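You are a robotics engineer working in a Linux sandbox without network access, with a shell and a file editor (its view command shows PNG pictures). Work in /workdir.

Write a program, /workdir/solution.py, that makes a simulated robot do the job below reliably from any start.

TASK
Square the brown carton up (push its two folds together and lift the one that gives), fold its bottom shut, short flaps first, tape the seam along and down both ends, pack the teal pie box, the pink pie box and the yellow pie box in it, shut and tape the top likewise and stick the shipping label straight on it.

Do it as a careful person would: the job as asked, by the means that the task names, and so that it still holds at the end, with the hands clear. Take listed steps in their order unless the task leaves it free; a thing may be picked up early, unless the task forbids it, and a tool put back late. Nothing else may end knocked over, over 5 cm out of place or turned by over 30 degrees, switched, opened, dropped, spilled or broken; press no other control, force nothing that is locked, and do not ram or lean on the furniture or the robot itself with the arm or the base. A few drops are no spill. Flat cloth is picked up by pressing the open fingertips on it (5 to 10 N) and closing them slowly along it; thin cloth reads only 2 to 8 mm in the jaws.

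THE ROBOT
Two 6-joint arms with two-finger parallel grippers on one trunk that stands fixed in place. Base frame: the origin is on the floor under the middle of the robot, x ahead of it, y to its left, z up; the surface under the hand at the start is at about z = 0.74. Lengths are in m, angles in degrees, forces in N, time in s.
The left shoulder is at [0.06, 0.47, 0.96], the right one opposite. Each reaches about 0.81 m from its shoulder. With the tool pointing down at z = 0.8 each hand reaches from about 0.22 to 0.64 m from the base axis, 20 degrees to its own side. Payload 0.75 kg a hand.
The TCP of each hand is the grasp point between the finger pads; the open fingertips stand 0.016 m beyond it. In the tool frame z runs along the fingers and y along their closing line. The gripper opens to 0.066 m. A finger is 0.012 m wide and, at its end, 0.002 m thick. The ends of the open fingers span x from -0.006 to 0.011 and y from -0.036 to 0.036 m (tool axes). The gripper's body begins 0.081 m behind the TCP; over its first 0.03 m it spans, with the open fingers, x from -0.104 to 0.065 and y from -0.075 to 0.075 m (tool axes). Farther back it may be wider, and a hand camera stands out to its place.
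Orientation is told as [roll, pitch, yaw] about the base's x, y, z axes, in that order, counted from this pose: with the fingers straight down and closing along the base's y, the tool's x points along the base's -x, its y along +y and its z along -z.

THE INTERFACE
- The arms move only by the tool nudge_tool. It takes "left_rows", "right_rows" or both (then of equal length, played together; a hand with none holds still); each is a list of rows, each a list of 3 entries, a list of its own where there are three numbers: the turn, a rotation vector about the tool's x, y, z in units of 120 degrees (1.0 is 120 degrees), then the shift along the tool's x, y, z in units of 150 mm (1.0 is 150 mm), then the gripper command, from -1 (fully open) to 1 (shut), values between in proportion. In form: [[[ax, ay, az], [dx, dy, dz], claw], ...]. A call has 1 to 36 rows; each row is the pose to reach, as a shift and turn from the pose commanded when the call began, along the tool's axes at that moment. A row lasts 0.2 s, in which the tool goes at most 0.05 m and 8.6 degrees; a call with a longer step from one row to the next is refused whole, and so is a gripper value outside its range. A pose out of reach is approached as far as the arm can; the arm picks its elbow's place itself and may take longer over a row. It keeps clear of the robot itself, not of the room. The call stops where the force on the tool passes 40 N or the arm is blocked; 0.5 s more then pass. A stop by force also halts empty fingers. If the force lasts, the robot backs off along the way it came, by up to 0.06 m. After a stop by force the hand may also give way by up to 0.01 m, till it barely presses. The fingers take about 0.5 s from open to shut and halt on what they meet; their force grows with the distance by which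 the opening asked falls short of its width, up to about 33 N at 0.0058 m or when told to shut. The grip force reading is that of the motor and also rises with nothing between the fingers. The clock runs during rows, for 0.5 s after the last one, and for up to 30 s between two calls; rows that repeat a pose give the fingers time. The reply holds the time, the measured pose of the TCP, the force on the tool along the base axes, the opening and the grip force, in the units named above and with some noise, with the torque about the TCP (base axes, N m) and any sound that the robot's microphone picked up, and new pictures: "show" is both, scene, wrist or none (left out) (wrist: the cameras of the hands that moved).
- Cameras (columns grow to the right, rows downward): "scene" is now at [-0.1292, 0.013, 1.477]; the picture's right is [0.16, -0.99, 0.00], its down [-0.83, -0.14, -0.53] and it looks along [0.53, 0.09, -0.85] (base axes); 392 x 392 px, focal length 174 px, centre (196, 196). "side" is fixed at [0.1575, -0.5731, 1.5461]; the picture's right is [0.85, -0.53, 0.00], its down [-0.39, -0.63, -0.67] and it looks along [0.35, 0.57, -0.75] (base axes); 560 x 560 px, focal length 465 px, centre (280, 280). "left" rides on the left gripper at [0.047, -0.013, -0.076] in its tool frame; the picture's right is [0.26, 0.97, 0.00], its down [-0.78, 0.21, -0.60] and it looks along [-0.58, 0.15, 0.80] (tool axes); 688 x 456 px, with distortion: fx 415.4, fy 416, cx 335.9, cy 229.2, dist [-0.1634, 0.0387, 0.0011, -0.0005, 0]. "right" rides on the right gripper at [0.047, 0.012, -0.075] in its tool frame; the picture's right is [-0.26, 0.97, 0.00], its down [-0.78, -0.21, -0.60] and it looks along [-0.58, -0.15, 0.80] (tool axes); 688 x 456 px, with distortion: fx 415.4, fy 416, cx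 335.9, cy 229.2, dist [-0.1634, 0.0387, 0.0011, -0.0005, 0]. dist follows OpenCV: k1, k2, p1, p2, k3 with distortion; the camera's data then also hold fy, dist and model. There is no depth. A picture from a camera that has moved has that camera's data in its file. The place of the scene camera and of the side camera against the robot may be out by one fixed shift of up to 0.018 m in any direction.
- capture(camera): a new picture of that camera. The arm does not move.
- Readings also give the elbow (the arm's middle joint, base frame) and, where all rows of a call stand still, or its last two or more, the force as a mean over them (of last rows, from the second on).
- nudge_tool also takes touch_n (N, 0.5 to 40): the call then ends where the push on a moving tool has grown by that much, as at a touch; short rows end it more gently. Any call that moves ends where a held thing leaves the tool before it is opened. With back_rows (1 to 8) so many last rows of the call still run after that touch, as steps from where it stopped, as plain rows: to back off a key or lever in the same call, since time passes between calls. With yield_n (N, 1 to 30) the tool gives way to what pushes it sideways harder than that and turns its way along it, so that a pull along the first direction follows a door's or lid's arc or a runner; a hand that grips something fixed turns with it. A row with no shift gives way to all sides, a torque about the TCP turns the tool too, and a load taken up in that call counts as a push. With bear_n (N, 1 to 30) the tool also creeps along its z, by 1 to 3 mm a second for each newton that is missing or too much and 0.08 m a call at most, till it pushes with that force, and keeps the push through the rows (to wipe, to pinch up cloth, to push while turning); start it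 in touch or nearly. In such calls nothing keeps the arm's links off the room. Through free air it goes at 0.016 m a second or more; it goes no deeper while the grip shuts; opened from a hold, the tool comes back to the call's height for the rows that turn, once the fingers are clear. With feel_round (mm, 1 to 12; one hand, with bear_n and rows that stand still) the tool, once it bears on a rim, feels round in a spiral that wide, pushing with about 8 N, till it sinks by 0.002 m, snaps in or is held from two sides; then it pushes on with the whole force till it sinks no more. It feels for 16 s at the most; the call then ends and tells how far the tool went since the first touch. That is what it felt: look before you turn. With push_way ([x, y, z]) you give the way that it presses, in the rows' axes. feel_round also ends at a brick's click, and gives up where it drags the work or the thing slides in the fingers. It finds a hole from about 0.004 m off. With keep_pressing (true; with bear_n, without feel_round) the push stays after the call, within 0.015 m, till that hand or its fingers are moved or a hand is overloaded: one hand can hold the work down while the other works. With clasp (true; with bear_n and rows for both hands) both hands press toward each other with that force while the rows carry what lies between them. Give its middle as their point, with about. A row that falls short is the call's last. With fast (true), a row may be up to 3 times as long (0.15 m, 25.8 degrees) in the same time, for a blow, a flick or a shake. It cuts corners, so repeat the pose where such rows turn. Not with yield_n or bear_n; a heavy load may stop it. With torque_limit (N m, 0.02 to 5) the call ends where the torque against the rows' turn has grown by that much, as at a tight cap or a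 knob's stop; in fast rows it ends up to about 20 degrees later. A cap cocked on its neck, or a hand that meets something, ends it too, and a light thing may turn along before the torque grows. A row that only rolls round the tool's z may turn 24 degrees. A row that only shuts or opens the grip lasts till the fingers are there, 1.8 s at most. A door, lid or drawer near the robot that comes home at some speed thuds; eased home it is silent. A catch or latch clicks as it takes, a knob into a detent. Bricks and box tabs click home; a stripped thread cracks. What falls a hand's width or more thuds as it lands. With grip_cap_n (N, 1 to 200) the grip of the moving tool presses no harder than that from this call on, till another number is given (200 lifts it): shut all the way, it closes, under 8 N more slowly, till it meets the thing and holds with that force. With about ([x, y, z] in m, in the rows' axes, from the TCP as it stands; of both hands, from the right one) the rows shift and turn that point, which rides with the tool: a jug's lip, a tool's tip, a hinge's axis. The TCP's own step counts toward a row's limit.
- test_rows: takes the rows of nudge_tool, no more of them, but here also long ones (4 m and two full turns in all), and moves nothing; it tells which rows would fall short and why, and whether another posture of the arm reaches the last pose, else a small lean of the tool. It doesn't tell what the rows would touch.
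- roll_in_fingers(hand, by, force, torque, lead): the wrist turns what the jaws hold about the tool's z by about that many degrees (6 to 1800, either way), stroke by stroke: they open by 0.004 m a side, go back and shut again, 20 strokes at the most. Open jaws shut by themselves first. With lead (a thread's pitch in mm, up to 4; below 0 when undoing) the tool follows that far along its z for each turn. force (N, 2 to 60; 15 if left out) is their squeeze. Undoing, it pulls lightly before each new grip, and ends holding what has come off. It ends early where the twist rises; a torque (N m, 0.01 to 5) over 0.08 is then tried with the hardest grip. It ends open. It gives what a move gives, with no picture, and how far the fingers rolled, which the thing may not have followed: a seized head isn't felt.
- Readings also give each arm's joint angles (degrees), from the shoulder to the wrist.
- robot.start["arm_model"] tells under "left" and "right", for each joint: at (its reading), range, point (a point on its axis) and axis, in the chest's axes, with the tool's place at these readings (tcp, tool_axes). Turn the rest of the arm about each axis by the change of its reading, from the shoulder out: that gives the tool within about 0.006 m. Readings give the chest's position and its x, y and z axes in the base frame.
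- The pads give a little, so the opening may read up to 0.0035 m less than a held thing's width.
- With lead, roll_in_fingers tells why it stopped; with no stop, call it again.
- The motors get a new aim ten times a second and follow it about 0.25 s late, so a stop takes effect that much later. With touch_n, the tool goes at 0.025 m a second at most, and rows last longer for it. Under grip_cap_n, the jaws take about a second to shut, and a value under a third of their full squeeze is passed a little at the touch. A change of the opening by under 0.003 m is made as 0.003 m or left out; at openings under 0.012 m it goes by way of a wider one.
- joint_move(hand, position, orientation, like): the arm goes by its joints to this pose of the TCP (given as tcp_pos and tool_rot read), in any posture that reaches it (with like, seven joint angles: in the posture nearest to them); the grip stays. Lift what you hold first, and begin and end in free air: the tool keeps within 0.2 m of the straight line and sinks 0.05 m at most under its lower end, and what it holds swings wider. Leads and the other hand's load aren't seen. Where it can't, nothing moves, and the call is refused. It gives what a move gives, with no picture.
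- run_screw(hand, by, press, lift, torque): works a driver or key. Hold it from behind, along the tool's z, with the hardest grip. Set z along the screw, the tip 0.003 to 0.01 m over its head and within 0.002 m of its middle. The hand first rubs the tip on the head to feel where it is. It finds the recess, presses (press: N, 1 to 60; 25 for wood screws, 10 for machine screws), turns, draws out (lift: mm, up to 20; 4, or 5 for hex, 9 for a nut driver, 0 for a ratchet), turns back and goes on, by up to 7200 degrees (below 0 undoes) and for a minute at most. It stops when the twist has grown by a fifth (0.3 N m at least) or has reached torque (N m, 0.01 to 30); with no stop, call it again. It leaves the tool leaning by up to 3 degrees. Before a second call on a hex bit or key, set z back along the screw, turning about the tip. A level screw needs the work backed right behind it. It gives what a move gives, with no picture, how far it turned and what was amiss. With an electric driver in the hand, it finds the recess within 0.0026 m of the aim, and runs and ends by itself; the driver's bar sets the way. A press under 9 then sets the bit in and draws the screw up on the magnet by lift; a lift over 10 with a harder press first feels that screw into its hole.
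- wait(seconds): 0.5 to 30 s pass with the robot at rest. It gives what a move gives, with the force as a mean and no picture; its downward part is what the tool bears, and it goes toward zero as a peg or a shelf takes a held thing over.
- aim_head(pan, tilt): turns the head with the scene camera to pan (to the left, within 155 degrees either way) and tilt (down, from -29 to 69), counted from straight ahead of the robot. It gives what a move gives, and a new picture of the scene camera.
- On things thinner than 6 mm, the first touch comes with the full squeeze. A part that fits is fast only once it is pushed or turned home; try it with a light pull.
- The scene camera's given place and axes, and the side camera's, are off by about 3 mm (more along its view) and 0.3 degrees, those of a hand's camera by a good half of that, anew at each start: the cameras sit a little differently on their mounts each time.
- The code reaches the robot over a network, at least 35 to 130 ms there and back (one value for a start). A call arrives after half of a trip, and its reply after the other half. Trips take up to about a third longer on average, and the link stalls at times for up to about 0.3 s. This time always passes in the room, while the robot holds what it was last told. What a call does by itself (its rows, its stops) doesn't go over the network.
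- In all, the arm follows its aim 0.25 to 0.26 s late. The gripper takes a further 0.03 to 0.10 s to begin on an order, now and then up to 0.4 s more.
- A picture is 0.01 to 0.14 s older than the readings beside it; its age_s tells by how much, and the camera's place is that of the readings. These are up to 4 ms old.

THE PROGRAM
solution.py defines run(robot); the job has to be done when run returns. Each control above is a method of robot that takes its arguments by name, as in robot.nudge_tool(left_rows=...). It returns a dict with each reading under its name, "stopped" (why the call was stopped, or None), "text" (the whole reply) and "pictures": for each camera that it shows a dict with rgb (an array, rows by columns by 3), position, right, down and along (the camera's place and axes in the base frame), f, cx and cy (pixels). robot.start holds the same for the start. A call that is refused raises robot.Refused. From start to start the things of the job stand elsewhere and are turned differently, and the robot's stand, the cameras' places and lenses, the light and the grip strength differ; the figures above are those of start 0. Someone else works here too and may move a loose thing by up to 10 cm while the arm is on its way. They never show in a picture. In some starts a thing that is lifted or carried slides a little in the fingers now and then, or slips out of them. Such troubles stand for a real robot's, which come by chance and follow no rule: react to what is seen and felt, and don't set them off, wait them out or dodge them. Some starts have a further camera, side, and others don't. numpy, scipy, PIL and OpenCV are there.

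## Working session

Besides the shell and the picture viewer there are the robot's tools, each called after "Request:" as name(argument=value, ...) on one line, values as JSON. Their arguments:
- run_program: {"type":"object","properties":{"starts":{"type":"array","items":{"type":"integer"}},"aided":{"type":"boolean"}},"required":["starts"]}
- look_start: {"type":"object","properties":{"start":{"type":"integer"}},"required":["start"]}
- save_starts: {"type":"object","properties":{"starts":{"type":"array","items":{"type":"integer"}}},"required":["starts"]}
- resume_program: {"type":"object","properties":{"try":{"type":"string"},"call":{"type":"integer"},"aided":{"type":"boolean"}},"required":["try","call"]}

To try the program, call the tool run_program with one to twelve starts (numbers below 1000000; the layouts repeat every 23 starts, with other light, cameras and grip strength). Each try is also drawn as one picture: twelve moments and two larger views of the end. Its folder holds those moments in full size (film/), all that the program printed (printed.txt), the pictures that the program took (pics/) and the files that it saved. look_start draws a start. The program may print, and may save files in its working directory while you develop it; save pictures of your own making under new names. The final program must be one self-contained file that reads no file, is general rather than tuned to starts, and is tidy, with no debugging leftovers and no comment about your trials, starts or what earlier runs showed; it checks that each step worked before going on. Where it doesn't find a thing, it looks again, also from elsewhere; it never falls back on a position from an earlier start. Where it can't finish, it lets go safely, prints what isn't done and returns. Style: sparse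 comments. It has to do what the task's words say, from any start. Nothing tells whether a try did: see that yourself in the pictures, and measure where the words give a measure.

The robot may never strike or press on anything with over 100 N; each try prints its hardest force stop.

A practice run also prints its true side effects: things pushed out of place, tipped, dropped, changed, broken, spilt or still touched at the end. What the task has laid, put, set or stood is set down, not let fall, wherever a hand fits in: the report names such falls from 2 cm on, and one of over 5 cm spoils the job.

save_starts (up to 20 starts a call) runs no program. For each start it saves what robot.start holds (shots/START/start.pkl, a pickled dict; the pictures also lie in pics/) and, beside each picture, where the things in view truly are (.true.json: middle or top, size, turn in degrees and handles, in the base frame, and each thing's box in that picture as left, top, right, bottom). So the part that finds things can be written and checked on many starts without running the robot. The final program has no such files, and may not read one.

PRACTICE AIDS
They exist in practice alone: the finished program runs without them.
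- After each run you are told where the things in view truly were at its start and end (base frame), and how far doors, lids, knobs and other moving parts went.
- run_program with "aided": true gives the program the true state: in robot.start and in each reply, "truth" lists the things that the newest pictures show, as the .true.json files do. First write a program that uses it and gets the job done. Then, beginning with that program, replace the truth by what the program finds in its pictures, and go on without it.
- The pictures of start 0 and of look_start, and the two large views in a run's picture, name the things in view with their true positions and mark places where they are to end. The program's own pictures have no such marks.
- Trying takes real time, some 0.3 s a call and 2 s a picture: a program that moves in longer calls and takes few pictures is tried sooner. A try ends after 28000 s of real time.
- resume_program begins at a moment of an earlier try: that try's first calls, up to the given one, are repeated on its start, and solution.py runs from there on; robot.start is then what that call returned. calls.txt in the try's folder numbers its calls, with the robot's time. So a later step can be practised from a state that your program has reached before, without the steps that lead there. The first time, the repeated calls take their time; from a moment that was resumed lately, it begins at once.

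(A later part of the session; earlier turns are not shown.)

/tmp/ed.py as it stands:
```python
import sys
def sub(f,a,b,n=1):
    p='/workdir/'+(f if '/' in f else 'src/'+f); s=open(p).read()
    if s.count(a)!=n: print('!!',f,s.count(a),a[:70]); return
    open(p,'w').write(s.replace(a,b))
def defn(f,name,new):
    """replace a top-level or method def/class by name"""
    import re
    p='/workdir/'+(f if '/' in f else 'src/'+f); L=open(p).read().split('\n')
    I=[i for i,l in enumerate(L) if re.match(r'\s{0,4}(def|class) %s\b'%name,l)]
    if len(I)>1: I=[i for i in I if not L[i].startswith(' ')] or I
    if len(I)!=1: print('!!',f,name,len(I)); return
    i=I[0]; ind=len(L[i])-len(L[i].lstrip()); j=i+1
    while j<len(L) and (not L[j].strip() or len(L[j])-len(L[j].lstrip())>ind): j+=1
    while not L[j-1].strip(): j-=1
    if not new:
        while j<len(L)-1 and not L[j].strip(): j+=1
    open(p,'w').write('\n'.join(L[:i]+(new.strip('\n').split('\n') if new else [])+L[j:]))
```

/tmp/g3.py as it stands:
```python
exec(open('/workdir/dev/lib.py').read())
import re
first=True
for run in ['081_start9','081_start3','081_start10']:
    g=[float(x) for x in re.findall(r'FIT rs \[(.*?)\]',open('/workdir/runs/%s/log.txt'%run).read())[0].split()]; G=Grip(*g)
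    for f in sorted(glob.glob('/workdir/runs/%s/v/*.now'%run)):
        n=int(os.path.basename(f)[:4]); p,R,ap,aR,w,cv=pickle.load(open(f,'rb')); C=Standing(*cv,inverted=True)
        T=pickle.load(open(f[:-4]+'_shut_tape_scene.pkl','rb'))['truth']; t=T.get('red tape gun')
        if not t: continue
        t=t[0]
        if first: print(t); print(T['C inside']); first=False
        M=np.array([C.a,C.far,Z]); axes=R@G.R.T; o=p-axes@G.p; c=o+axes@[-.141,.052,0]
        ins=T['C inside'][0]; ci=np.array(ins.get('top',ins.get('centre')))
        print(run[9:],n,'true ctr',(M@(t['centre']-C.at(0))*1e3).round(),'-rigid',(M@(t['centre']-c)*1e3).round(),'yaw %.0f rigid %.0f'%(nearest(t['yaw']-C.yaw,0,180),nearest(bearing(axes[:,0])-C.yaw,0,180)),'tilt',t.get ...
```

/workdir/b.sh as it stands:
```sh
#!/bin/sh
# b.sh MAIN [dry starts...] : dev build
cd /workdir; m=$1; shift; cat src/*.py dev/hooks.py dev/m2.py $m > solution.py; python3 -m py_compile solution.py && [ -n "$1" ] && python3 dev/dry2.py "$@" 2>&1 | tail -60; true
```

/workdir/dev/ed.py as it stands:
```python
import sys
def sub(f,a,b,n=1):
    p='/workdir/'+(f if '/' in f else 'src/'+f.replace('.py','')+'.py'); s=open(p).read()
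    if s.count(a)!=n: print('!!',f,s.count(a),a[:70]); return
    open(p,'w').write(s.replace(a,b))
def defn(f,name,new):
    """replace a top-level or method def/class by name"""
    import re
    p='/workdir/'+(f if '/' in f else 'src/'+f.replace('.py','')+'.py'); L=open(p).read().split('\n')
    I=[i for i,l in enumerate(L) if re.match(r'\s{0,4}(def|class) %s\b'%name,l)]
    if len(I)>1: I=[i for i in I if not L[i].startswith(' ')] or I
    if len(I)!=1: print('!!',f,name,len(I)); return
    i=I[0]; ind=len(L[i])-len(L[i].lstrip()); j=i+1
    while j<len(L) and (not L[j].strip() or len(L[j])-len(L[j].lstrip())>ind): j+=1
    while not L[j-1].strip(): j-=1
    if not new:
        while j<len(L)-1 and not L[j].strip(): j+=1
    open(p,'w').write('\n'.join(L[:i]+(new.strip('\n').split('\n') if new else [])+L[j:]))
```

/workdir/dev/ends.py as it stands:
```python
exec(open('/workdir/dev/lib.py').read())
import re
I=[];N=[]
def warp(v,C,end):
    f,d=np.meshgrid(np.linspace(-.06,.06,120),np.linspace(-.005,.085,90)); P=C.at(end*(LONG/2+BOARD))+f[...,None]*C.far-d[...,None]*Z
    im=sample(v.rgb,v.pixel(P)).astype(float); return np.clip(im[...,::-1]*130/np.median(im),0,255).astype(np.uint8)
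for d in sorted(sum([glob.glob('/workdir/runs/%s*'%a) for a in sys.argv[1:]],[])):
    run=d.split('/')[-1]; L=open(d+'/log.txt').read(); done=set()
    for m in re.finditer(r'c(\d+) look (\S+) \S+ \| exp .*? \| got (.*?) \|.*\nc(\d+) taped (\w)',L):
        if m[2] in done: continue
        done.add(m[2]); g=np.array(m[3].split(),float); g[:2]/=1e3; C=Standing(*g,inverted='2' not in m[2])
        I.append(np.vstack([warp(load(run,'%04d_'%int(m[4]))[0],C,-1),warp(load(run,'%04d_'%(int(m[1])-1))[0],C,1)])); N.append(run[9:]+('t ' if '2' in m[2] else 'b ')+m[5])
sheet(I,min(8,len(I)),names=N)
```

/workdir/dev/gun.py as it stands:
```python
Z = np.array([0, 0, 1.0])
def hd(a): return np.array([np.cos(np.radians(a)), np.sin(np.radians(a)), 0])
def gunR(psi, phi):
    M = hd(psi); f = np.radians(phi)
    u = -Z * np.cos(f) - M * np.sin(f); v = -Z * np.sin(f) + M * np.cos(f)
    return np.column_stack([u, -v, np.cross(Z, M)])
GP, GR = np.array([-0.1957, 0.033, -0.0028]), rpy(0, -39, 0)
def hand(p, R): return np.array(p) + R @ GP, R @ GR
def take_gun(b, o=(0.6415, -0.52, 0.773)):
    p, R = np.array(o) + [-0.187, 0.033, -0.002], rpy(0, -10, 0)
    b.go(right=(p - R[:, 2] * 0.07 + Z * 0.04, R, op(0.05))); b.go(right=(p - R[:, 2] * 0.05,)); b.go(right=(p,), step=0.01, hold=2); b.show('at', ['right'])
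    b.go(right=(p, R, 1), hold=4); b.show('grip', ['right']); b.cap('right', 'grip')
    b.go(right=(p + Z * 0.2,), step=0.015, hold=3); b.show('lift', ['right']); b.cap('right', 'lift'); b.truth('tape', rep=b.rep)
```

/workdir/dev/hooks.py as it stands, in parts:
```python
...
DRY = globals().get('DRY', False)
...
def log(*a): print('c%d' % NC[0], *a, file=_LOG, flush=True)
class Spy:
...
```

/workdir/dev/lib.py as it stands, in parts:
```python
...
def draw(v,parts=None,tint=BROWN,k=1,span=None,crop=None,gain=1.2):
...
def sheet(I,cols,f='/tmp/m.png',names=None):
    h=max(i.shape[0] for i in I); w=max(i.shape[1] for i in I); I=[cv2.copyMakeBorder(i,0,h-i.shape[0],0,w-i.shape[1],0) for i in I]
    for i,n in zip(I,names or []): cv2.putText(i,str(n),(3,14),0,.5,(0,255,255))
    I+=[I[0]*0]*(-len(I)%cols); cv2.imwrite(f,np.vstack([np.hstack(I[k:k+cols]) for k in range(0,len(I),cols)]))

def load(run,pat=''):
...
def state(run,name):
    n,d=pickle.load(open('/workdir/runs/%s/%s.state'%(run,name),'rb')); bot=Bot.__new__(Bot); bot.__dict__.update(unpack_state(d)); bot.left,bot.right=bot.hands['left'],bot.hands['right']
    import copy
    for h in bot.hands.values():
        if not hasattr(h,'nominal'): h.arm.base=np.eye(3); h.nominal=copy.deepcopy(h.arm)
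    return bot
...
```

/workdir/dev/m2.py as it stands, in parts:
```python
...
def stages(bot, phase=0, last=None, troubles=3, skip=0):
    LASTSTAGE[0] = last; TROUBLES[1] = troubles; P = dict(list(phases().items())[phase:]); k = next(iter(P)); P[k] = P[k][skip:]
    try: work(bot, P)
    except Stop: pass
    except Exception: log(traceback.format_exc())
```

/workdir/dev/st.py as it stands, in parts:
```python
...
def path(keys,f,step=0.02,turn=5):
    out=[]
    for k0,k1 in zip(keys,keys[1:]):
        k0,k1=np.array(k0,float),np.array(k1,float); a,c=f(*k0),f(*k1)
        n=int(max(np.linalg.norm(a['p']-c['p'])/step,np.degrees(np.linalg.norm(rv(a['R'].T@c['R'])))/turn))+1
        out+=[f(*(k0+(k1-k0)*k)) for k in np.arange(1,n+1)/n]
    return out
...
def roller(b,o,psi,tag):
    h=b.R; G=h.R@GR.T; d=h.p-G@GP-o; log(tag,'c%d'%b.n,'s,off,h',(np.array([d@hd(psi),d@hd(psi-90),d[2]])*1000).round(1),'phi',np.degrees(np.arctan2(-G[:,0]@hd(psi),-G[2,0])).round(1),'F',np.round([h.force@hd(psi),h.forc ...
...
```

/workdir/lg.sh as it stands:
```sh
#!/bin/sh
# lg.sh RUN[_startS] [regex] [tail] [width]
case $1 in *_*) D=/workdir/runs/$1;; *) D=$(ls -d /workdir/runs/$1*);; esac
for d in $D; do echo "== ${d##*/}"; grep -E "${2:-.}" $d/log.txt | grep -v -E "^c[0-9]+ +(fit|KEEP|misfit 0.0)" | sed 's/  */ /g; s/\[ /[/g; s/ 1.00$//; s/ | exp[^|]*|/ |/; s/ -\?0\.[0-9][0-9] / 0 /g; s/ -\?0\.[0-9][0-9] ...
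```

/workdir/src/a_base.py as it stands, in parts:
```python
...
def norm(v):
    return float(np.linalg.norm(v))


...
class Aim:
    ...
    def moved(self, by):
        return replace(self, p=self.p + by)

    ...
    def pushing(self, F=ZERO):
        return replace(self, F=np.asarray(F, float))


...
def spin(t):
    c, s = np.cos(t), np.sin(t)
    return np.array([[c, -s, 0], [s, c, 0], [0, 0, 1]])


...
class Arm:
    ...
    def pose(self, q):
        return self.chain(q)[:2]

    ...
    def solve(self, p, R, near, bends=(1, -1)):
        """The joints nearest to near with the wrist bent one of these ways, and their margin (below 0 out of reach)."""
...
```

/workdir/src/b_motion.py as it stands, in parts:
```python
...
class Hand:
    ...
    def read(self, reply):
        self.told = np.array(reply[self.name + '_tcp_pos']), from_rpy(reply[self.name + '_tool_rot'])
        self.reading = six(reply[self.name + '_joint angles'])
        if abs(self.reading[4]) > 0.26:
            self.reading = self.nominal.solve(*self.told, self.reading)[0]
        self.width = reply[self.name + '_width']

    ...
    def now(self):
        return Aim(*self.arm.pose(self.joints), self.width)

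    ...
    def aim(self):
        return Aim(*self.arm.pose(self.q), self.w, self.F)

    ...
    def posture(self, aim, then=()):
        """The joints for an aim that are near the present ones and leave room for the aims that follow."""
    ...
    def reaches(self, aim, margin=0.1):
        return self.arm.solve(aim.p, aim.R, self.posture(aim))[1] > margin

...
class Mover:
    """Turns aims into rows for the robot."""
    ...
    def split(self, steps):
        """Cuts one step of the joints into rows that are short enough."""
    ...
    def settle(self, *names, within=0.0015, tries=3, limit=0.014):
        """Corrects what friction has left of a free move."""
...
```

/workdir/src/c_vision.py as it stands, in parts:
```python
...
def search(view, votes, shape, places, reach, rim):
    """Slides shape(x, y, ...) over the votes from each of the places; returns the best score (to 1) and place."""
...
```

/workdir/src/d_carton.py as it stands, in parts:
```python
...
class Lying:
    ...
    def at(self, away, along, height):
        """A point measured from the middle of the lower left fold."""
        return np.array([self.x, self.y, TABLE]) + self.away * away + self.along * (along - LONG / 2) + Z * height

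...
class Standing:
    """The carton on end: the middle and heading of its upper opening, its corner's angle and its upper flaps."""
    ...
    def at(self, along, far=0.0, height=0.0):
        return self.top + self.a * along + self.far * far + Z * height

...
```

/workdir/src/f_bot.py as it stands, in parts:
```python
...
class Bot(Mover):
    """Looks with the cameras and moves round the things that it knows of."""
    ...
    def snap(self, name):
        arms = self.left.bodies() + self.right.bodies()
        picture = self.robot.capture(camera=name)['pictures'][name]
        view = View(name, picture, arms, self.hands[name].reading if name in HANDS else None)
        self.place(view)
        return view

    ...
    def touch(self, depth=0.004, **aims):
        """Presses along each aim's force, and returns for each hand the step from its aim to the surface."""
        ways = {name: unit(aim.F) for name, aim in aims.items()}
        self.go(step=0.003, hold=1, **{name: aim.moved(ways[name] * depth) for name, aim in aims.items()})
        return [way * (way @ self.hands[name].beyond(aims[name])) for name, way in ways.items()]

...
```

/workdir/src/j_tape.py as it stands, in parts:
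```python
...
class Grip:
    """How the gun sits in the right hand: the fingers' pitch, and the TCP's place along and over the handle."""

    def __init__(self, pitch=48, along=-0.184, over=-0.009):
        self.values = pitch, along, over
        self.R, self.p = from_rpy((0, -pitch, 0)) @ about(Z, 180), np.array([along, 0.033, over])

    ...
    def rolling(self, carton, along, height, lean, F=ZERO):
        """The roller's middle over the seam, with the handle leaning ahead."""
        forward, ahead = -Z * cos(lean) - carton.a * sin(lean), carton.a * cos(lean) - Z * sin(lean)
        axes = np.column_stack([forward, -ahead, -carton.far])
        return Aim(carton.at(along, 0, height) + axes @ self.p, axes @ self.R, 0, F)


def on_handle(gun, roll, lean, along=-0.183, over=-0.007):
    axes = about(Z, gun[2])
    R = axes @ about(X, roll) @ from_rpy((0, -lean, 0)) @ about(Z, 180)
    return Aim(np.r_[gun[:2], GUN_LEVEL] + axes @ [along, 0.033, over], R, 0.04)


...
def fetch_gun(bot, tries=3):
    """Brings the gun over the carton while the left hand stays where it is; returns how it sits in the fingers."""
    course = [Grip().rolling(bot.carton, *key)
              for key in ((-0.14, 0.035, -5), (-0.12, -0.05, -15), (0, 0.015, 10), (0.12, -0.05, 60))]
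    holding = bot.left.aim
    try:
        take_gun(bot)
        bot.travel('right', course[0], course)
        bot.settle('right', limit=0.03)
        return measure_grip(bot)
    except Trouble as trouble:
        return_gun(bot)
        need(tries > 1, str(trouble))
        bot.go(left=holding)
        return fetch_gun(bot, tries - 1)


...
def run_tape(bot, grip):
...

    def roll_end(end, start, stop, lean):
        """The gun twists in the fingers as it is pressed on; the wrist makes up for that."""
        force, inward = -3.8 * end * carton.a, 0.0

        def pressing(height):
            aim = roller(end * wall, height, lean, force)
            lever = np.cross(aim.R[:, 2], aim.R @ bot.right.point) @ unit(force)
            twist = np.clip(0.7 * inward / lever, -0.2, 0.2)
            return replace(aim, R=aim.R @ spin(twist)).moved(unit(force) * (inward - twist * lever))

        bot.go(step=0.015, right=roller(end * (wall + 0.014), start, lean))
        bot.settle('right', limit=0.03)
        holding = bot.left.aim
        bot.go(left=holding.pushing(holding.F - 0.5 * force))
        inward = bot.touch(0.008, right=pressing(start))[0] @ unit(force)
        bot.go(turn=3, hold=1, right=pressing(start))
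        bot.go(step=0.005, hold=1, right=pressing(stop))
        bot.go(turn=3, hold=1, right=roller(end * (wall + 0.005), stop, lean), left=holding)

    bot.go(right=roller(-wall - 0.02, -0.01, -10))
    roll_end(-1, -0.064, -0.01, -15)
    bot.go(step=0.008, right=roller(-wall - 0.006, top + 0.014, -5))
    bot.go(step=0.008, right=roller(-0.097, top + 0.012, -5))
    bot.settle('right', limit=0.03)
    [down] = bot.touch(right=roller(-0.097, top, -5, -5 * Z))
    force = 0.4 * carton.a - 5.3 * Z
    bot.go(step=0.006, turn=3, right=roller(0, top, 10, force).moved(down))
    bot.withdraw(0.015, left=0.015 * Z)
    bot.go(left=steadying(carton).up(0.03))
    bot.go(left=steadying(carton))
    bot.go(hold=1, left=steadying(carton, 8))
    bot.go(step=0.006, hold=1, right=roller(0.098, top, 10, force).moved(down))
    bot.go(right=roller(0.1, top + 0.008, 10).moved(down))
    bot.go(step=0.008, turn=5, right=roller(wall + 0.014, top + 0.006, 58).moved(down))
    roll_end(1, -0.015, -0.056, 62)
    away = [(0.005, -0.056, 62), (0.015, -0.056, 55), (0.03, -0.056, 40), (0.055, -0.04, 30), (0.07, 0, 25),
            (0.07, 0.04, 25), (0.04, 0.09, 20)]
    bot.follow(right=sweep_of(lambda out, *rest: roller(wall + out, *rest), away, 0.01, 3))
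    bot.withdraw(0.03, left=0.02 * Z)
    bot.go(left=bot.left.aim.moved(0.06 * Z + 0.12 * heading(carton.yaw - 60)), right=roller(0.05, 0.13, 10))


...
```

```bash
cd /workdir
python3 - <<'E'
exec(open('/workdir/dev/ed.py').read())
s=open('/workdir/src/j_tape.py').read()
a=s.index('    def roll_end('); b=s.index('    bot.go(right=roller(-wall - 0.02')
s=s[:a]+'''    def roll_end(end, start, stop, lean):
        """The gun twists in the fingers as it is pressed on; the wrist makes up for that."""
        force, holding = -4.4 * end * carton.a, bot.left.aim
        first, last = (roller(end * wall, height, lean, force) for height in (start, stop))
        twist = spin(np.copysign(0.07, np.cross(first.R[:, 2], first.R @ bot.right.point) @ force))
        first, last = (replace(aim, R=aim.R @ twist) for aim in (first, last))
        bot.go(step=0.015, right=first.pushing().moved(0.022 * end * carton.a))
        bot.settle('right', limit=0.03)
        bot.go(left=holding.pushing(holding.F - 0.5 * force))
        [inward] = bot.touch(0.006, right=first)
        bot.go(step=0.004, hold=2, right=last.moved(inward))
        bot.go(turn=3, hold=1, right=roller(end * (wall + 0.005), stop, lean), left=holding)

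'''+s[b:]
open('/workdir/src/j_tape.py','w').write(s)
sub('j_tape','pitch=48, along=-0.184, over=-0.009','pitch=55, along=-0.191, over=-0.002')
sub('j_tape','along=-0.183, over=-0.007','along=-0.19, over=0.0')
sub('j_tape','roll_end(-1, -0.064, -0.01, -15)','roll_end(-1, -0.06, -0.008, -12)')
sub('j_tape','roll_end(1, -0.015, -0.056, 62)','roll_end(1, -0.012, -0.06, 62)')
sub('j_tape','[(0.005, -0.056, 62), (0.015, -0.056, 55), (0.03, -0.056, 40)','[(0.005, -0.06, 62), (0.015, -0.058, 55), (0.03, -0.056, 40)')
sub('j_tape','roller(-wall - 0.02, -0.01, -10)','roller(-wall - 0.02, -0.01, -5)')
sub('j_tape','top + 0.014, -5)','top + 0.014, 0)')
sub('j_tape','top + 0.012, -5)','top + 0.012, 0)')
sub('j_tape','top, -5, -5 * Z)','top, 0, -5 * Z)')
sub('j_tape','((-0.14, 0.035, -5), (-0.12, -0.05, -15)','((-0.14, 0.035, 0), (-0.12, -0.05, -12)')
E
cat > dev/t.py <<'E'
_go = Mover.go
def go(s, *a, **k):
    _go(s, *a, **k); h = s.right
    if h.weight > 4 and 'right' in k and norm(h.F[:2]) > 3 and not DRY:
        s.snap('scene'); pickle.dump((h.now.p, h.now.R, h.aim.p, h.aim.R, h.width, s.carton.values), open('v/%04d.now' % NC[0], 'wb'))
Mover.go = go
def run(robot): stages(Bot(Spy(robot)), last='shut_tape', troubles=1)
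E
grep -n "PITCH" dev/*.py | cut -c1-200; export OMP_NUM_THREADS=1; cat > /tmp/k2.py <<'E'
exec(open('/workdir/dev/lib.py').read())
bot=state('081_start9','calibrate'); h=bot.right
for dx in (0,.015):
  C=Standing(.397+dx,-.114,150,90,90,90,90,90,inverted=True)
  for g in [(55,-.191,-.002),(59,-.194,-.001)]:
    G=Grip(*g); o=[]
    q=h.posture(G.rolling(C,-.14,.035,0))
    for k in [(-.14,.035,0),(-.14,-.01,-5),(-.135,-.06,-15),(-.11,-.008,-15),(-.125,-.008,-12),(-.126,.028,0),(-.097,.026,0)]:
        a=G.rolling(C,*k); q,m=h.arm.solve(a.p,a.R,q); o.append(int(np.degrees(q[2])))
    print(dx,g,o)
E
python3 /tmp/k2.py
```

```text
dev/dryhooks.py:14:if os.environ.get('PITCH'):
dev/dryhooks.py:15:    def measure_grip(bot): return Grip(float(os.environ['PITCH']))
0 (55, -0.191, -0.002) [45, 52, 51, 46, 45, 52, 59]
0 (59, -0.194, -0.001) [35, 44, 43, 36, 35, 44, 52]
0.015 (55, -0.191, -0.002) [37, 45, 42, 37, 36, 45, 54]
0.015 (59, -0.194, -0.001) [22, 35, 32, 21, 20, 35, 46]
```

```bash
cd /workdir && python3 - <<'E'
exec(open('/workdir/dev/ed.py').read())
sub('j_tape','along=-0.19, over=0.0','along=-0.189, over=0.0')
sub('j_tape','    roll_end(-1, -0.06, -0.008, -12)','    leans = [lean for lean in (-12, -9, -6) if bot.right.reaches(roller(-wall - 0.005, -0.008, lean), 0.3)]\n    roll_end(-1, -0.06, -0.008, min(leans, default=-3))')
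E
export OMP_NUM_THREADS=1; ./b.sh dev/t.py 9 3
```

```text
9 c290 T/look:1275 lelbow 30 | T/hold_flap:1719 lelbow 25 | hold_flap:1720 lelbow 31 | take_gun:1838 r:gun -11
3 c291 T/calibrati:1129 relbow 29 | calibrati:1130 relbow 29 | T/look:1275 lelbow 29 | T/hold_flap:1719 lelbow 25 | hold_flap:1720 lelbow 31 | take_gun:1838 r:gun -11
```

Request:
run_program(starts=[9,3,4], aided=true)

```text
start 9: the program ran to its end; ended at 553 s after 321 calls; force stops 0; side effects: none; picture: runs/083_start9/film.png
truly, at the start (base frame, m): brown carton middle [0.429, -0.1, 0.742], turned -103.0 degrees; pie box middle [0.448, 0.114, 0.762], turned -2.0 degrees; brown carton inside top [0.386, -0.09, 0.818], turned -103.0 degrees; pie box middle [0.451, 0.194, 0.762], turned -2.0 degrees; pie box middle [0.453, 0.274, 0.762], turned -2.0 degrees; shipping label middle [0.67, 0.162, 0.815], turned -119.0 degrees; brown carton front bottom flap middle [0.343, -0.08, 0.742], turned to 0.0 degrees (shut 90.0, open 0.0); brown carton left bottom flap middle [0.353, -0.052, 0.748], turned to 0.0 degrees (shut 90.0, open 0.0); order tray middle [0.451, 0.194, 0.745], turned -92.0 degrees; brown carton back bottom flap middle [0.309, -0.226, 0.751], turned to 0.0 degrees (shut 90.0, open 0.0); brown carton left wall middle [0.436, -0.071, 0.748], turned to 2.0 degrees (shut 90.0, open 0.0); brown carton back wall middle [0.395, -0.246, 0.751], turned to 178.0 degrees (shut 90.0, open 0.0); brown carton left top flap middle [0.519, -0.09, 0.748], turned to 0.0 degrees (shut 90.0, open 0.0); brown carton front top flap middle [0.516, -0.12, 0.742], turned to 0.0 degrees (shut 90.0, open 0.0); brown carton back top flap middle [0.482, -0.266, 0.751], turned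 to 0.0 degrees (shut 90.0, open 0.0); label feeder middle [0.692, 0.149, 0.777], turned -119.0 degrees
truly, at the end (base frame, m): brown carton middle [0.414, -0.208, 0.866], turned -20.0 degrees; pie box middle [0.448, 0.114, 0.762], turned -2.0 degrees; brown carton inside top [0.44, -0.136, 0.911], turned -20.0 degrees; pie box middle [0.451, 0.194, 0.762], turned -2.0 degrees; pie box middle [0.453, 0.274, 0.762], turned -2.0 degrees; shipping label middle [0.67, 0.162, 0.815], turned -119.0 degrees; brown carton right bottom flap middle [0.508, -0.159, 0.913], turned to 90.0 degrees (shut 90.0, open 0.0); brown carton right wall middle [0.544, -0.174, 0.866], turned to 87.4 degrees (shut 90.0, open 0.0); brown carton front bottom flap middle [0.427, -0.172, 0.917], turned to 90.2 degrees (shut 90.0, open 0.0); brown carton back bottom flap middle [0.46, -0.102, 0.917], turned to 90.3 degrees (shut 90.0, open 0.0); brown carton right top flap middle [0.544, -0.174, 0.782], turned to -0.0 degrees (shut 90.0, open 0.0); brown carton front top flap middle [0.414, -0.207, 0.778], turned to 0.7 degrees (shut 90.0, open 0.0); brown carton left bottom flap middle [0.379, -0.114, 0.913], turned to 90.0 degrees (shut 90.0, open 0.0); brown carton back wall middle [0.473, -0.066, 0.866], turned to 92.6 degrees (shut 90.0, open 0.0); red tape gun middle [0.531, -0.492, 0.773], turned -15.0 degrees; tool tray middle [0.528, -0.482, 0.745], turned -102.0 degrees
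truly, parts that move: brown carton front bottom flap turns from 90 (shut) to 0 (open) degrees: 0 at the start, -1.3 to 90.3 on the way, 90.2 at the end; brown carton left bottom flap turns from 90 (shut) to 0 (open) degrees: 0 at the start, 0 to 123.9 on the way, 90 at the end; brown carton back bottom flap turns from 90 (shut) to 0 (open) degrees: 0 at the start, -1.6 to 90.3 on the way, 90.3 at the end; brown carton left wall turns from 90 (shut) to 0 (open) degrees: 2 at the start, 2 to 124 on the way, 87.4 at the end; brown carton back wall turns from 90 (shut) to 0 (open) degrees: 178 at the start, 56 to 178 on the way, 92.6 at the end; brown carton left top flap turns from 90 (shut) to 0 (open) degrees: 0 at the start, 0 to 0 on the way, 0 at the end; brown carton front top flap turns from 90 (shut) to 0 (open) degrees: 0 at the start, -4.3 to 6 on the way, 0.7 at the end; brown carton back top flap turns from 90 (shut) to 0 (open) degrees: 0 at the start, -4.1 to 4.1 on the way, -1.3 at the end
Trouble: the tape is not complete.

start 3: the program ran to its end; ended at 518 s after 315 calls; force stops 0; side effects: none; picture: runs/083_start3/film.png
truly, at the start (base frame, m): brown carton middle [0.476, -0.087, 0.742], turned -95.0 degrees; pie box middle [0.41, 0.128, 0.762], turned -12.0 degrees; brown carton inside top [0.432, -0.083, 0.818], turned -95.0 degrees; pie box middle [0.426, 0.206, 0.762], turned -12.0 degrees; pie box middle [0.443, 0.284, 0.762], turned -12.0 degrees; shipping label middle [0.652, 0.129, 0.815], turned -71.0 degrees; brown carton left bottom flap middle [0.394, -0.05, 0.748], turned to 0.0 degrees (shut 90.0, open 0.0); brown carton front bottom flap middle [0.388, -0.08, 0.742], turned to 0.0 degrees (shut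 90.0, open 0.0); brown carton left wall middle [0.479, -0.057, 0.748], turned to 2.0 degrees (shut 90.0, open 0.0); brown carton back bottom flap middle [0.375, -0.229, 0.751], turned to 0.0 degrees (shut 90.0, open 0.0); brown carton right bottom flap middle [0.377, -0.259, 0.744], turned to -0.0 degrees (shut 90.0, open 0.0); brown carton back wall middle [0.464, -0.236, 0.751], turned to 178.0 degrees (shut 90.0, open 0.0); brown carton left top flap middle [0.563, -0.064, 0.748], turned to 0.0 degrees (shut 90.0, open 0.0); brown carton front top flap middle [0.565, -0.094, 0.742], turned to 0.0 degrees (shut 90.0, open 0.0); order tray middle [0.426, 0.206, 0.745], turned -102.0 degrees; brown carton right wall middle [0.461, -0.266, 0.744], turned to 2.0 degrees (shut 90.0, open 0.0)
truly, at the end (base frame, m): brown carton middle [0.376, -0.186, 0.866], turned -28.0 degrees; pie box middle [0.41, 0.128, 0.762], turned -12.0 degrees; brown carton inside top [0.411, -0.119, 0.911], turned -28.0 degrees; pie box middle [0.426, 0.206, 0.762], turned -12.0 degrees; pie box middle [0.443, 0.284, 0.762], turned -12.0 degrees; shipping label middle [0.652, 0.129, 0.815], turned -71.0 degrees; brown carton right bottom flap middle [0.476, -0.151, 0.913], turned to 90.0 degrees (shut 90.0, open 0.0); brown carton right wall middle [0.509, -0.17, 0.866], turned to 87.4 degrees (shut 90.0, open 0.0); brown carton front bottom flap middle [0.393, -0.153, 0.917], turned to 90.2 degrees (shut 90.0, open 0.0); brown carton right top flap middle [0.509, -0.17, 0.782], turned to -0.0 degrees (shut 90.0, open 0.0); brown carton back bottom flap middle [0.435, -0.087, 0.917], turned to 90.3 degrees (shut 90.0, open 0.0); brown carton left bottom flap middle [0.353, -0.089, 0.913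], turned to 90.0 degrees (shut 90.0, open 0.0); brown carton front top flap middle [0.376, -0.186, 0.778], turned to 1.2 degrees (shut 90.0, open 0.0); brown carton back wall middle [0.453, -0.054, 0.866], turned to 92.6 degrees (shut 90.0, open 0.0); red tape gun middle [0.553, -0.503, 0.773], turned -11.0 degrees; brown carton left wall middle [0.32, -0.07, 0.866], turned to 87.4 degrees (shut 90.0, open 0.0)
truly, parts that move: brown carton left bottom flap turns from 90 (shut) to 0 (open) degrees: 0 at the start, 0 to 128.3 on the way, 90 at the end; brown carton front bottom flap turns from 90 (shut) to 0 (open) degrees: 0 at the start, -0.9 to 90.3 on the way, 90.2 at the end; brown carton left wall turns from 90 (shut) to 0 (open) degrees: 2 at the start, 2 to 124.2 on the way, 87.4 at the end; brown carton back bottom flap turns from 90 (shut) to 0 (open) degrees: 0 at the start, -1.7 to 90.3 on the way, 90.3 at the end; brown carton right bottom flap turns from 90 (shut) to 0 (open) degrees: -0 at the start, -0 to 108.7 on the way, 90 at the end; brown carton back wall turns from 90 (shut) to 0 (open) degrees: 178 at the start, 55.8 to 178 on the way, 92.6 at the end; brown carton left top flap turns from 90 (shut) to 0 (open) degrees: 0 at the start, 0 to 1.2 on the way, 1.1 at the end; brown carton front top flap turns from 90 (shut) to 0 (open) degrees: 0 at the start, -5.2 to 4.3 on the way, 1.2 at the end

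start 4: the program ran to its end; ended at 547 s after 318 calls; force stops 0; side effects: none; picture: runs/083_start4/film.png
truly, at the start (base frame, m): brown carton middle [0.461, -0.075, 0.742], turned -87.0 degrees; pie box middle [0.454, 0.265, 0.762], turned 175.0 degrees; brown carton inside top [0.417, -0.078, 0.818], turned -87.0 degrees; pie box middle [0.447, 0.185, 0.762], turned 175.0 degrees; pie box middle [0.441, 0.106, 0.762], turned 175.0 degrees; shipping label middle [0.625, 0.059, 0.815], turned -72.0 degrees; brown carton left bottom flap middle [0.375, -0.05, 0.748], turned to 0.0 degrees (shut 90.0, open 0.0); order tray middle [0.447, 0.185, 0.745], turned 85.0 degrees; brown carton front bottom flap middle [0.373, -0.081, 0.742], turned to 0.0 degrees (shut 90.0, open 0.0); brown carton back bottom flap middle [0.381, -0.23, 0.751], turned to 0.0 degrees (shut 90.0, open 0.0); brown carton left wall middle [0.459, -0.045, 0.748], turned to 2.0 degrees (shut 90.0, open 0.0); brown carton right bottom flap middle [0.387, -0.26, 0.744], turned to -0.0 degrees (shut 90.0, open 0.0); brown carton back wall middle [0.47, -0.225, 0.751], turned to 178.0 degrees (shut 90.0, open 0.0); brown carton left top flap middle [0.544, -0.04, 0.748], turned to 0.0 degrees (shut 90.0, open 0.0); brown carton right wall middle [0.472, -0.255, 0.744], turned to 2.0 degrees (shut 90.0, open 0.0); brown carton front top flap middle [0.55, -0.07, 0.742], turned to 0.0 degrees (shut 90.0, open 0.0)
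truly, at the end (base frame, m): brown carton middle [0.394, -0.212, 0.866], turned -24.0 degrees; pie box middle [0.454, 0.265, 0.762], turned 175.0 degrees; brown carton inside top [0.426, -0.142, 0.911], turned -24.0 degrees; pie box middle [0.447, 0.185, 0.762], turned 175.0 degrees; pie box middle [0.441, 0.106, 0.762], turned 175.0 degrees; shipping label middle [0.627, 0.061, 0.815], turned -73.0 degrees; brown carton right bottom flap middle [0.492, -0.17, 0.913], turned to 90.0 degrees (shut 90.0, open 0.0); brown carton right wall middle [0.526, -0.187, 0.866], turned to 87.4 degrees (shut 90.0, open 0.0); brown carton front bottom flap middle [0.41, -0.177, 0.917], turned to 90.2 degrees (shut 90.0, open 0.0); brown carton back bottom flap middle [0.447, -0.109, 0.917], turned to 90.3 degrees (shut 90.0, open 0.0); brown carton right top flap middle [0.526, -0.187, 0.782], turned to -0.0 degrees (shut 90.0, open 0.0); brown carton front top flap middle [0.394, -0.211, 0.778], turned to 1.0 degrees (shut 90.0, open 0.0); brown carton left bottom flap middle [0.365, -0.116, 0.913], turned to 90.0 degrees (shut 90.0, open 0.0); brown carton back wall middle [0.463, -0.075, 0.866], turned to 92.6 degrees (shut 90.0, open 0.0); red tape gun middle [0.454, -0.514, 0.773], turned -22.0 degrees; leaflet middle [0.794, -0.24, 0.873], turned -90.0 degrees
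truly, parts that move: brown carton left bottom flap turns from 90 (shut) to 0 (open) degrees: 0 at the start, 0 to 123.1 on the way, 90 at the end; brown carton front bottom flap turns from 90 (shut) to 0 (open) degrees: 0 at the start, -0.3 to 90.3 on the way, 90.2 at the end; brown carton back bottom flap turns from 90 (shut) to 0 (open) degrees: 0 at the start, -1.6 to 90.3 on the way, 90.3 at the end; brown carton left wall turns from 90 (shut) to 0 (open) degrees: 2 at the start, 2 to 126.8 on the way, 87.4 at the end; brown carton right bottom flap turns from 90 (shut) to 0 (open) degrees: -0 at the start, -0 to 108.2 on the way, 90 at the end; brown carton back wall turns from 90 (shut) to 0 (open) degrees: 178 at the start, 53.2 to 178 on the way, 92.6 at the end; brown carton left top flap turns from 90 (shut) to 0 (open) degrees: 0 at the start, 0 to 8.4 on the way, 6.5 at the end; brown carton right wall turns from 90 (shut) to 0 (open) degrees: 2 at the start, 2 to 126.8 on the way, 87.4 at the end
Trouble: the tape is not complete.
```

```bash
cd /workdir && ./lg.sh 083 "TEXT|FIT rs|TROUBLE|Error|touch .'r|taped" 14 110; sed -i "s/for run in \[.*\]:/for run in [d.split('\/')[-1] for d in sorted(glob.glob('\/workdir\/runs\/%s*'%sys.argv[1]))]:/; s/^first=True/first=False/" /tmp/g3.py; cp /tmp/g3.py dev/gun.py; python3 dev/gun.py 083; python3 dev/ends.py 083
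```

```text
== 083_start3
c262 FIT rs [53.8442 -0.1863 -0.0011] sd [0.4488 0.0013 0.0006] m0.52 n 50 0.1s
c271 touch {'r': 10.0}
c272 TEXT ['heard: rip']
c274 TEXT ['heard: rip']
c278 TEXT ['heard: rip']
c278 touch {'r': -6.6}
c279 TEXT ['heard: rip, rip, rip']
c286 TEXT ['heard: rip, rip, rip']
c293 TEXT ['heard: rip']
c294 touch {'r': 13.1}
c295 TEXT ['heard: rip']
c298 TEXT ['heard: snap']
c315 taped True
== 083_start4
c263 FIT rs [53.1366 -0.1915 -0.0031] sd [0.3996 0.0009 0.0006] m0.61 n 76 0.1s
c272 touch {'r': 9.6}
c273 TEXT ['heard: rip, rip']
c280 TEXT ['heard: rip']
c280 touch {'r': -2.2}
c281 TEXT ['heard: rip, rip, rip']
c288 TEXT ['heard: rip, rip, rip']
c295 touch {'r': 20.1}
c299 TEXT ['heard: snap']
c316 taped False
c316 TROUBLE shut_tape the tape is not complete [1969]
== 083_start9
c268 FIT rs [52.924 -0.1893 -0.0045] sd [0.408 0.0014 0.0006] m0.48 n 46 0.1s
c274 touch {'r': 8.7}
c275 TEXT ['heard: rip, rip']
c283 TEXT ['heard: rip']
c283 touch {'r': -4.7}
c284 TEXT ['heard: rip, rip, rip']
c291 TEXT ['heard: rip, rip, rip']
c298 touch {'r': 25.1}
c301 TEXT ['heard: snap']
c319 taped False
c319 TROUBLE shut_tape the tape is not complete [1969]
3 271 true ctr [-189.    0.   64.] -rigid [-2. -0. -4.] yaw 4 rigid 1 tilt 89 89 foot -84 | C [3. 2.] 1
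3 273 true ctr [-187.   -2.  115.] -rigid [-3. -1. -4.] yaw 8 rigid 2 tilt 89 90 foot -33 | C [3. 2.] 1
3 294 true ctr [200.   2. 103.] -rigid [-7. -3. -9.] yaw 0 rigid 1 tilt 90 90 foot -19 | C [-9.  6.] 4
3 296 true ctr [199.   3.  54.] -rigid [-7. -2. -9.] yaw 1 rigid 1 tilt 90 90 foot -68 | C [-12.   6.] 4
4 272 true ctr [-192.    4.   75.] -rigid [-4.  1.  2.] yaw -4 rigid -5 tilt 90 91 foot -74 | C [ 1. -6.] 0
4 274 true ctr [-186.    2.  121.] -rigid [-6.  1.  1.] yaw 26 rigid 3 tilt 88 90 foot -27 | C [ 1. -6.] 0
4 295 true ctr [201.   1. 114.] -rigid [-2. -4. -4.] yaw -1 rigid 1 tilt 90 90 foot 3 | C [-15.  -4.] 4
4 297 true ctr [198.   4.  89.] -rigid [-0. -8.  5.] yaw -4 rigid 3 tilt 84 87 foot 6 | C [-36.  -7.] 8
9 274 true ctr [-191.    2.   73.] -rigid [-3. -0. -2.] yaw -10 rigid -7 tilt 91 91 foot -77 | C [-0.  2.] 1
9 276 true ctr [-188.   -1.  118.] -rigid [-3.  0. -2.] yaw 3 rigid 2 tilt 90 90 foot -30 | C [-0.  2.] 1
9 298 true ctr [194.   7. 115.] -rigid [-5. -0. -4.] yaw -1 rigid -0 tilt 90 90 foot 4 | C [-23.  12.] 7
9 300 true ctr [192.   8.  89.] -rigid [-1. -3.  5.] yaw -3 rigid 3 tilt 85 87 foot 6 | C [-45.  10.] 11
```

View /tmp/m.png

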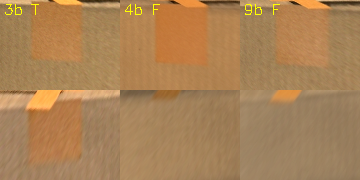

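```bash
cd /workdir && cat dev/walls.py | cut -c1-260; grep "^29[2-6] " runs/083_start4/moves.txt | cut -c1-330
```

```text
exec(open('/workdir/dev/lib.py').read())
import re
for d in sorted(sum([glob.glob('/workdir/runs/%s*'%a) for a in sys.argv[1:]],[])):
    run=d.split('/')[-1]; L=open(d+'/log.txt').read(); M={int(l.split()[0]):l for l in open(d+'/moves.txt')}; h=state(run,'calibrate').right; done=set()
    for m in re.finditer(r'c(\d+) +FIT rs \[(.*?)\]',L):
        g=Grip(*[float(x) for x in m[2].split()]); rest=L[m.end():]; res=re.search(r'taped (\w)',rest)
        if not res: continue
        T=re.findall(r'c(\d+) +touch \{.r.: (\S+)\}',rest[:res.start()]); lk=re.findall(r'look (\S+).*true (.*)',L[:m.start()])[-1]
        if len(T) not in (3,5) or lk[0] in done: continue
        done.add(lk[0]); t=[float(x) for x in lk[1].split()][:8]; C=Standing(t[0]/1e3,t[1]/1e3,*t[2:],inverted='2' not in lk[0]); out=[]
        for c,sg in ((int(T[len(T)//2-1][0]),1),(int(T[-1][0]),-1)):
            for k in (c,c+1):
                r=re.search(r'r \[(.*?)\] F\[(.*?)\] w(\S+) q(\S+)',M[k]); q=np.radians(eval(r[4])); p0,R=h.arm.pose(q+h.offset); p=np.array(eval(r[1]))+p0-h.nominal.pose(q)[0]
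                A=R@g.R.T; ro=p-A@g.p-C.top; out.append('%.0f,%.0f,%.0f F%.0f w%.1f y%.0f'%((sg*ro@C.a+.1204)*1e3,ro@C.far*1e3,ro[2]*1e3,-sg*np.array(eval(r[2]))@C.a,float(r[3])*1e3,np.degrees(A[:,2]@C.a)))
        print(run[9:],'t' if '2' in lk[0] else 'b',res[1],'p%.0f c%.0f'%(g.values[0],t[3]),' | '.join(out))
292 [1932, 1910, 475] r [0.1449, 0.041, 1.0383] F[0.6, -1.4, -0.7] w0.0218 q102,30,77,-72,87,26
293 [] l [0.4002, -0.0481, 0.9373] F[-1.6, 1.6, 18.9] w0.0501 q44,43,60,50,62,-87
294 [] r [0.1797, 0.0261, 1.0523] F[-7.3, 15.4, -1.7] w0.0221 q99,26,83,-76,84,28
296 [] r [0.1849, 0.0275, 1.0146] F[-8.8, 5.6, 9.2] w0.0235 q98,28,89,-80,81,30
```

```bash
cd /workdir && cat > dev/roller.py <<'E'
exec(open('/workdir/dev/lib.py').read())
import re
# roller.py RUN a b : rigid roller pose, calls relative to the last touch of each taping
for d in sorted(glob.glob('/workdir/runs/%s*'%sys.argv[1])):
    run=d.split('/')[-1]; L=open(d+'/log.txt').read(); M={int(l.split()[0]):l for l in open(d+'/moves.txt')}; h=state(run,'calibrate').right
    for m in re.finditer(r'c(\d+) +FIT rs \[(.*?)\]',L):
        g=Grip(*[float(x) for x in m[2].split()]); rest=L[m.end():]; res=re.search(r'taped (\w)',rest)
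        if not res: continue
        T=re.findall(r'c(\d+) +touch \{.r.: (\S+)\}',rest[:res.start()]); lk=re.findall(r'look (\S+).*got (.*?) \|',L[:m.start()])[-1]
        if not T: continue
        t=[float(x) for x in lk[1].split()][:8]; C=Standing(t[0]/1e3,t[1]/1e3,*t[2:],inverted='2' not in lk[0]); out=[]; c=int(T[int(sys.argv[4]) if len(sys.argv)>4 else -1][0])
        for k in range(c+int(sys.argv[2]),c+int(sys.argv[3])+1):
            r=re.search(r'r \[(.*?)\] F\[(.*?)\] w(\S+) q(\S+)',M.get(k,''))
            if not r: continue
            q=np.radians(eval(r[4])); p0,R=h.arm.pose(q+h.offset); p=np.array(eval(r[1]))+p0-h.nominal.pose(q)[0]
            A=R@g.R.T; ro=p-A@g.p-C.top; out.append('%d: %.0f,%.0f,%.0f w%.1f'%(k-c,ro@C.a*1e3,ro@C.far*1e3,ro[2]*1e3,float(r[3])*1e3))
        print(run[9:],'t' if '2' in lk[0] else 'b',res[1],'p%.0f'%g.values[0],' | '.join(out))
E
python3 dev/roller.py 083 -6 2;  python3 dev/roller.py 083 -4 2 0; python3 dev/roller.py 078_start19 -4 2
```

```text
3 b T p54 -6: 132,3,36 w21.7 | -5: 135,3,5 w21.7 | -4: 136,-6,-4 w21.7 | -3: 139,-3,-5 w21.7 | -1: 103,4,3 w23.1 | 1: 100,6,-44 w23.1
4 b F p53 -6: 99,2,26 w21.8 | -5: 132,5,35 w21.8 | -4: 133,2,8 w21.8 | -3: 137,-2,-5 w21.8 | -1: 95,9,13 w22.1 | 1: 80,14,-9 w23.5
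9 b F p53 -6: 100,4,32 w21.8 | -5: 134,7,35 w21.8 | -4: 136,3,4 w21.8 | -3: 138,-3,-6 w21.8 | -1: 92,8,13 w22.0 | 1: 77,16,-11 w23.0
3 b T p54 -4: -130,-2,-57 w21.7 | -3: -133,1,-57 w21.7 | -1: -103,-1,-56 w23.1 | 1: -102,-1,-7 w23.2
4 b F p53 -4: -136,-0,-62 w21.8 | -3: -134,6,-52 w21.8 | -1: -104,9,-51 w23.5 | 1: -97,-4,-5 w24.1
9 b F p53 -4: -138,2,-6 w21.8 | -3: -135,7,-55 w21.8 | -1: -103,7,-48 w23.0 | 1: -105,-1,-7 w23.0
19 b T p49 -4: 132,6,-3 w21.8 | -3: 134,1,-13 w21.8 | -2: 134,-2,-15 w21.8 | -1: 134,3,-5 w21.8 | 0: 113,7,-3 w22.7 | 1: 111,3,-47 w22.7 | 2: 126,-2,-50 w22.7
19 t T p50 -4: 130,5,0 w22.0 | -3: 132,-1,-10 w22.0 | -2: 136,3,-10 w22.0 | -1: 133,0,-6 w22.0 | 0: 114,10,-2 w22.7 | 1: 112,7,-47 w22.9 | 2: 124,-2,-51 w22.9
```

```bash
cd /workdir && grep " l \[" runs/083_start9/moves.txt | awk '$1>=284 && $1<=304' | cut -c1-250; grep " l \[" runs/083_start3/moves.txt | awk '$1>=283 && $1<=299' | cut -c1-130; grep -n "def leaning" -A8 src/*.py | cut -d- -f3-; grep -n "^def tip" -A4 src/*.py | cut -d- -f3-;  sed -n '/^def hold_flaps/,/^def /p' src/i_fold.py; grep -n "^def holding\|^def across" -A5 src/i_fold.py
```

```text
285 [] l [0.3512, -0.0815, 0.9306] F[1.2, -5.8, 1.1] w0.0337 q70,36,71,-40,44,-117
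286 [] l [0.3492, -0.0824, 0.95] F[1.8, -1.0, -3.9] w0.0337 q70,35,70,-38,45,-119
287 [] l [0.3492, -0.0829, 0.9655] F[0.7, -0.7, -5.7] w0.0337 q70,34,68,-37,47,-121
288 [] l [0.4098, -0.0417, 0.9717] F[12.6, -11.9, -0.8] w0.0497 q43,41,57,50,66,-81
289 [] l [0.4117, -0.0426, 0.943] F[1.2, -1.7, 2.3] w0.0497 q43,43,59,51,63,-84
290 [] l [0.4108, -0.0437, 0.9419] F[-3.3, 2.1, 15.9] w0.0497 q43,43,60,52,62,-85
296 [] l [0.4073, -0.0443, 0.942] F[5.6, -5.6, 18.0] w0.0497 q43,43,61,52,62,-86
301 [] l [0.4087, -0.0428, 0.9419] F[-5.8, 4.5, 16.0] w0.0497 q43,43,61,52,62,-86 r [0.1575, 0.0257, 0.9801] F[1.5, -9.0, -4.0] w0.0227 q100,30,87,-70,80,46
303 [] l [0.4104, -0.0433, 0.9425] F[-0.9, -0.1, 5.5] w0.0497 q43,43,60,52,62,-85
304 [] l [0.4115, -0.0425, 0.9639] F[1.0, -1.1, -3.9] w0.0497 q43,42,58,50,65,-82
283 [] l [0.3985, -0.0439, 0.9469] F[11.8, -11.5, -0.5] w0.0499 q46,42,57,41,65,-81
284 [] l [0.3965, -0.0438, 0.9204] F[0.1, -1.4, 3.6] w0.0499 q46,43,60,43,62,-85
285 [] l [0.396, -0.0442, 0.9199] F[-4.3, 5.2, 17.7] w0.0499 q46,44,60,43,62,-85
292 [] l [0.3917, -0.0461, 0.9197] F[-6.0, 6.2, 16.6] w0.0499 q46,44,60,43,62,-85
297 [] l [0.3955, -0.0455, 0.9198] F[4.4, -3.9, 18.9] w0.0499 q46,44,60,43,62,-85 r [0.168, 0.0218, 0.9685] F[2.1, -10.1, -3.6] w0
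299 [] l [0.3967, -0.0461, 0.92] F[4.7, -4.0, 7.4] w0.0499 q46,44,60,43,62,-85
src/a_base.py:85:def leaning(tilt, toward, across=False, flip=1):
    """Fingers tilted from straight down toward a heading; the jaws close in that plane or across it."""
    d = heading(toward)
    jaws = np.cross(Z, d) if across else d * cos(tilt) + Z * sin(tilt)
    return frame(d * sin(tilt) - Z * cos(tilt), flip * jaws)


@dataclass(frozen=True)
class Aim:
src/a_base.py:116:def tip(p, R, w=None, F=ZERO, x=0.0, y=0.0):
    """The aim that puts the point (x, y) of the fingertips' plane at p."""
    return Aim(p - R @ [x, y, TIP], R, w, F)


def hold_flaps(bot):
    """The left hand sweeps the near flap shut and stays on both long flaps."""
    carton = bot.carton
    near = min(carton.flaps[NEAR], 89)
    start = near_sweep(carton, near, 0.016)
    bot.travel('left', start.up(0.04), [near_sweep(carton, angle) for angle in range(0, 91, 15)])
    bot.go(step=0.015, left=start)
    bot.settle('left', within=0.003)
    bot.go(step=0.006, left=near_sweep(carton, near))
    bot.follow(left=[near_sweep(carton, near + (90 - near) * share, force=np.interp(share, (0, 0.33, 1), (1, 4, 7)))
                     for share in np.linspace(0, 1, 18)])
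    bot.go(hold=1, left=near_sweep(carton, 90, force=9))
    bot.carton = carton.with_flaps(90, 90, 90, 90)


def shut_long_flaps(bot):
```

```bash
cd /workdir && cat > /tmp/g1.py <<'E'
exec(open('/workdir/dev/lib.py').read())
I=[];N=[]
for run in ['083_start9','083_start3']:
    fs=sorted(glob.glob('/workdir/runs/%s/v/*.now'%run))
    for f in fs[2:4]:
        n=int(os.path.basename(f)[:4]); p,R,ap,aR,w,cv=pickle.load(open(f,'rb'))
        v=load(run,'%04d_'%n)[0]; C=Standing(*cv,inverted=True); v.hidden*=0
        I.append(draw(v,None,k=3,crop=(C.at(.06,0,.0),(380,330)))); N.append('%s %d w%.1f'%(run[9:],n,w*1e3))
sheet(I,4,names=N)
E
python3 /tmp/g1.py
```

```text
(no output)
```

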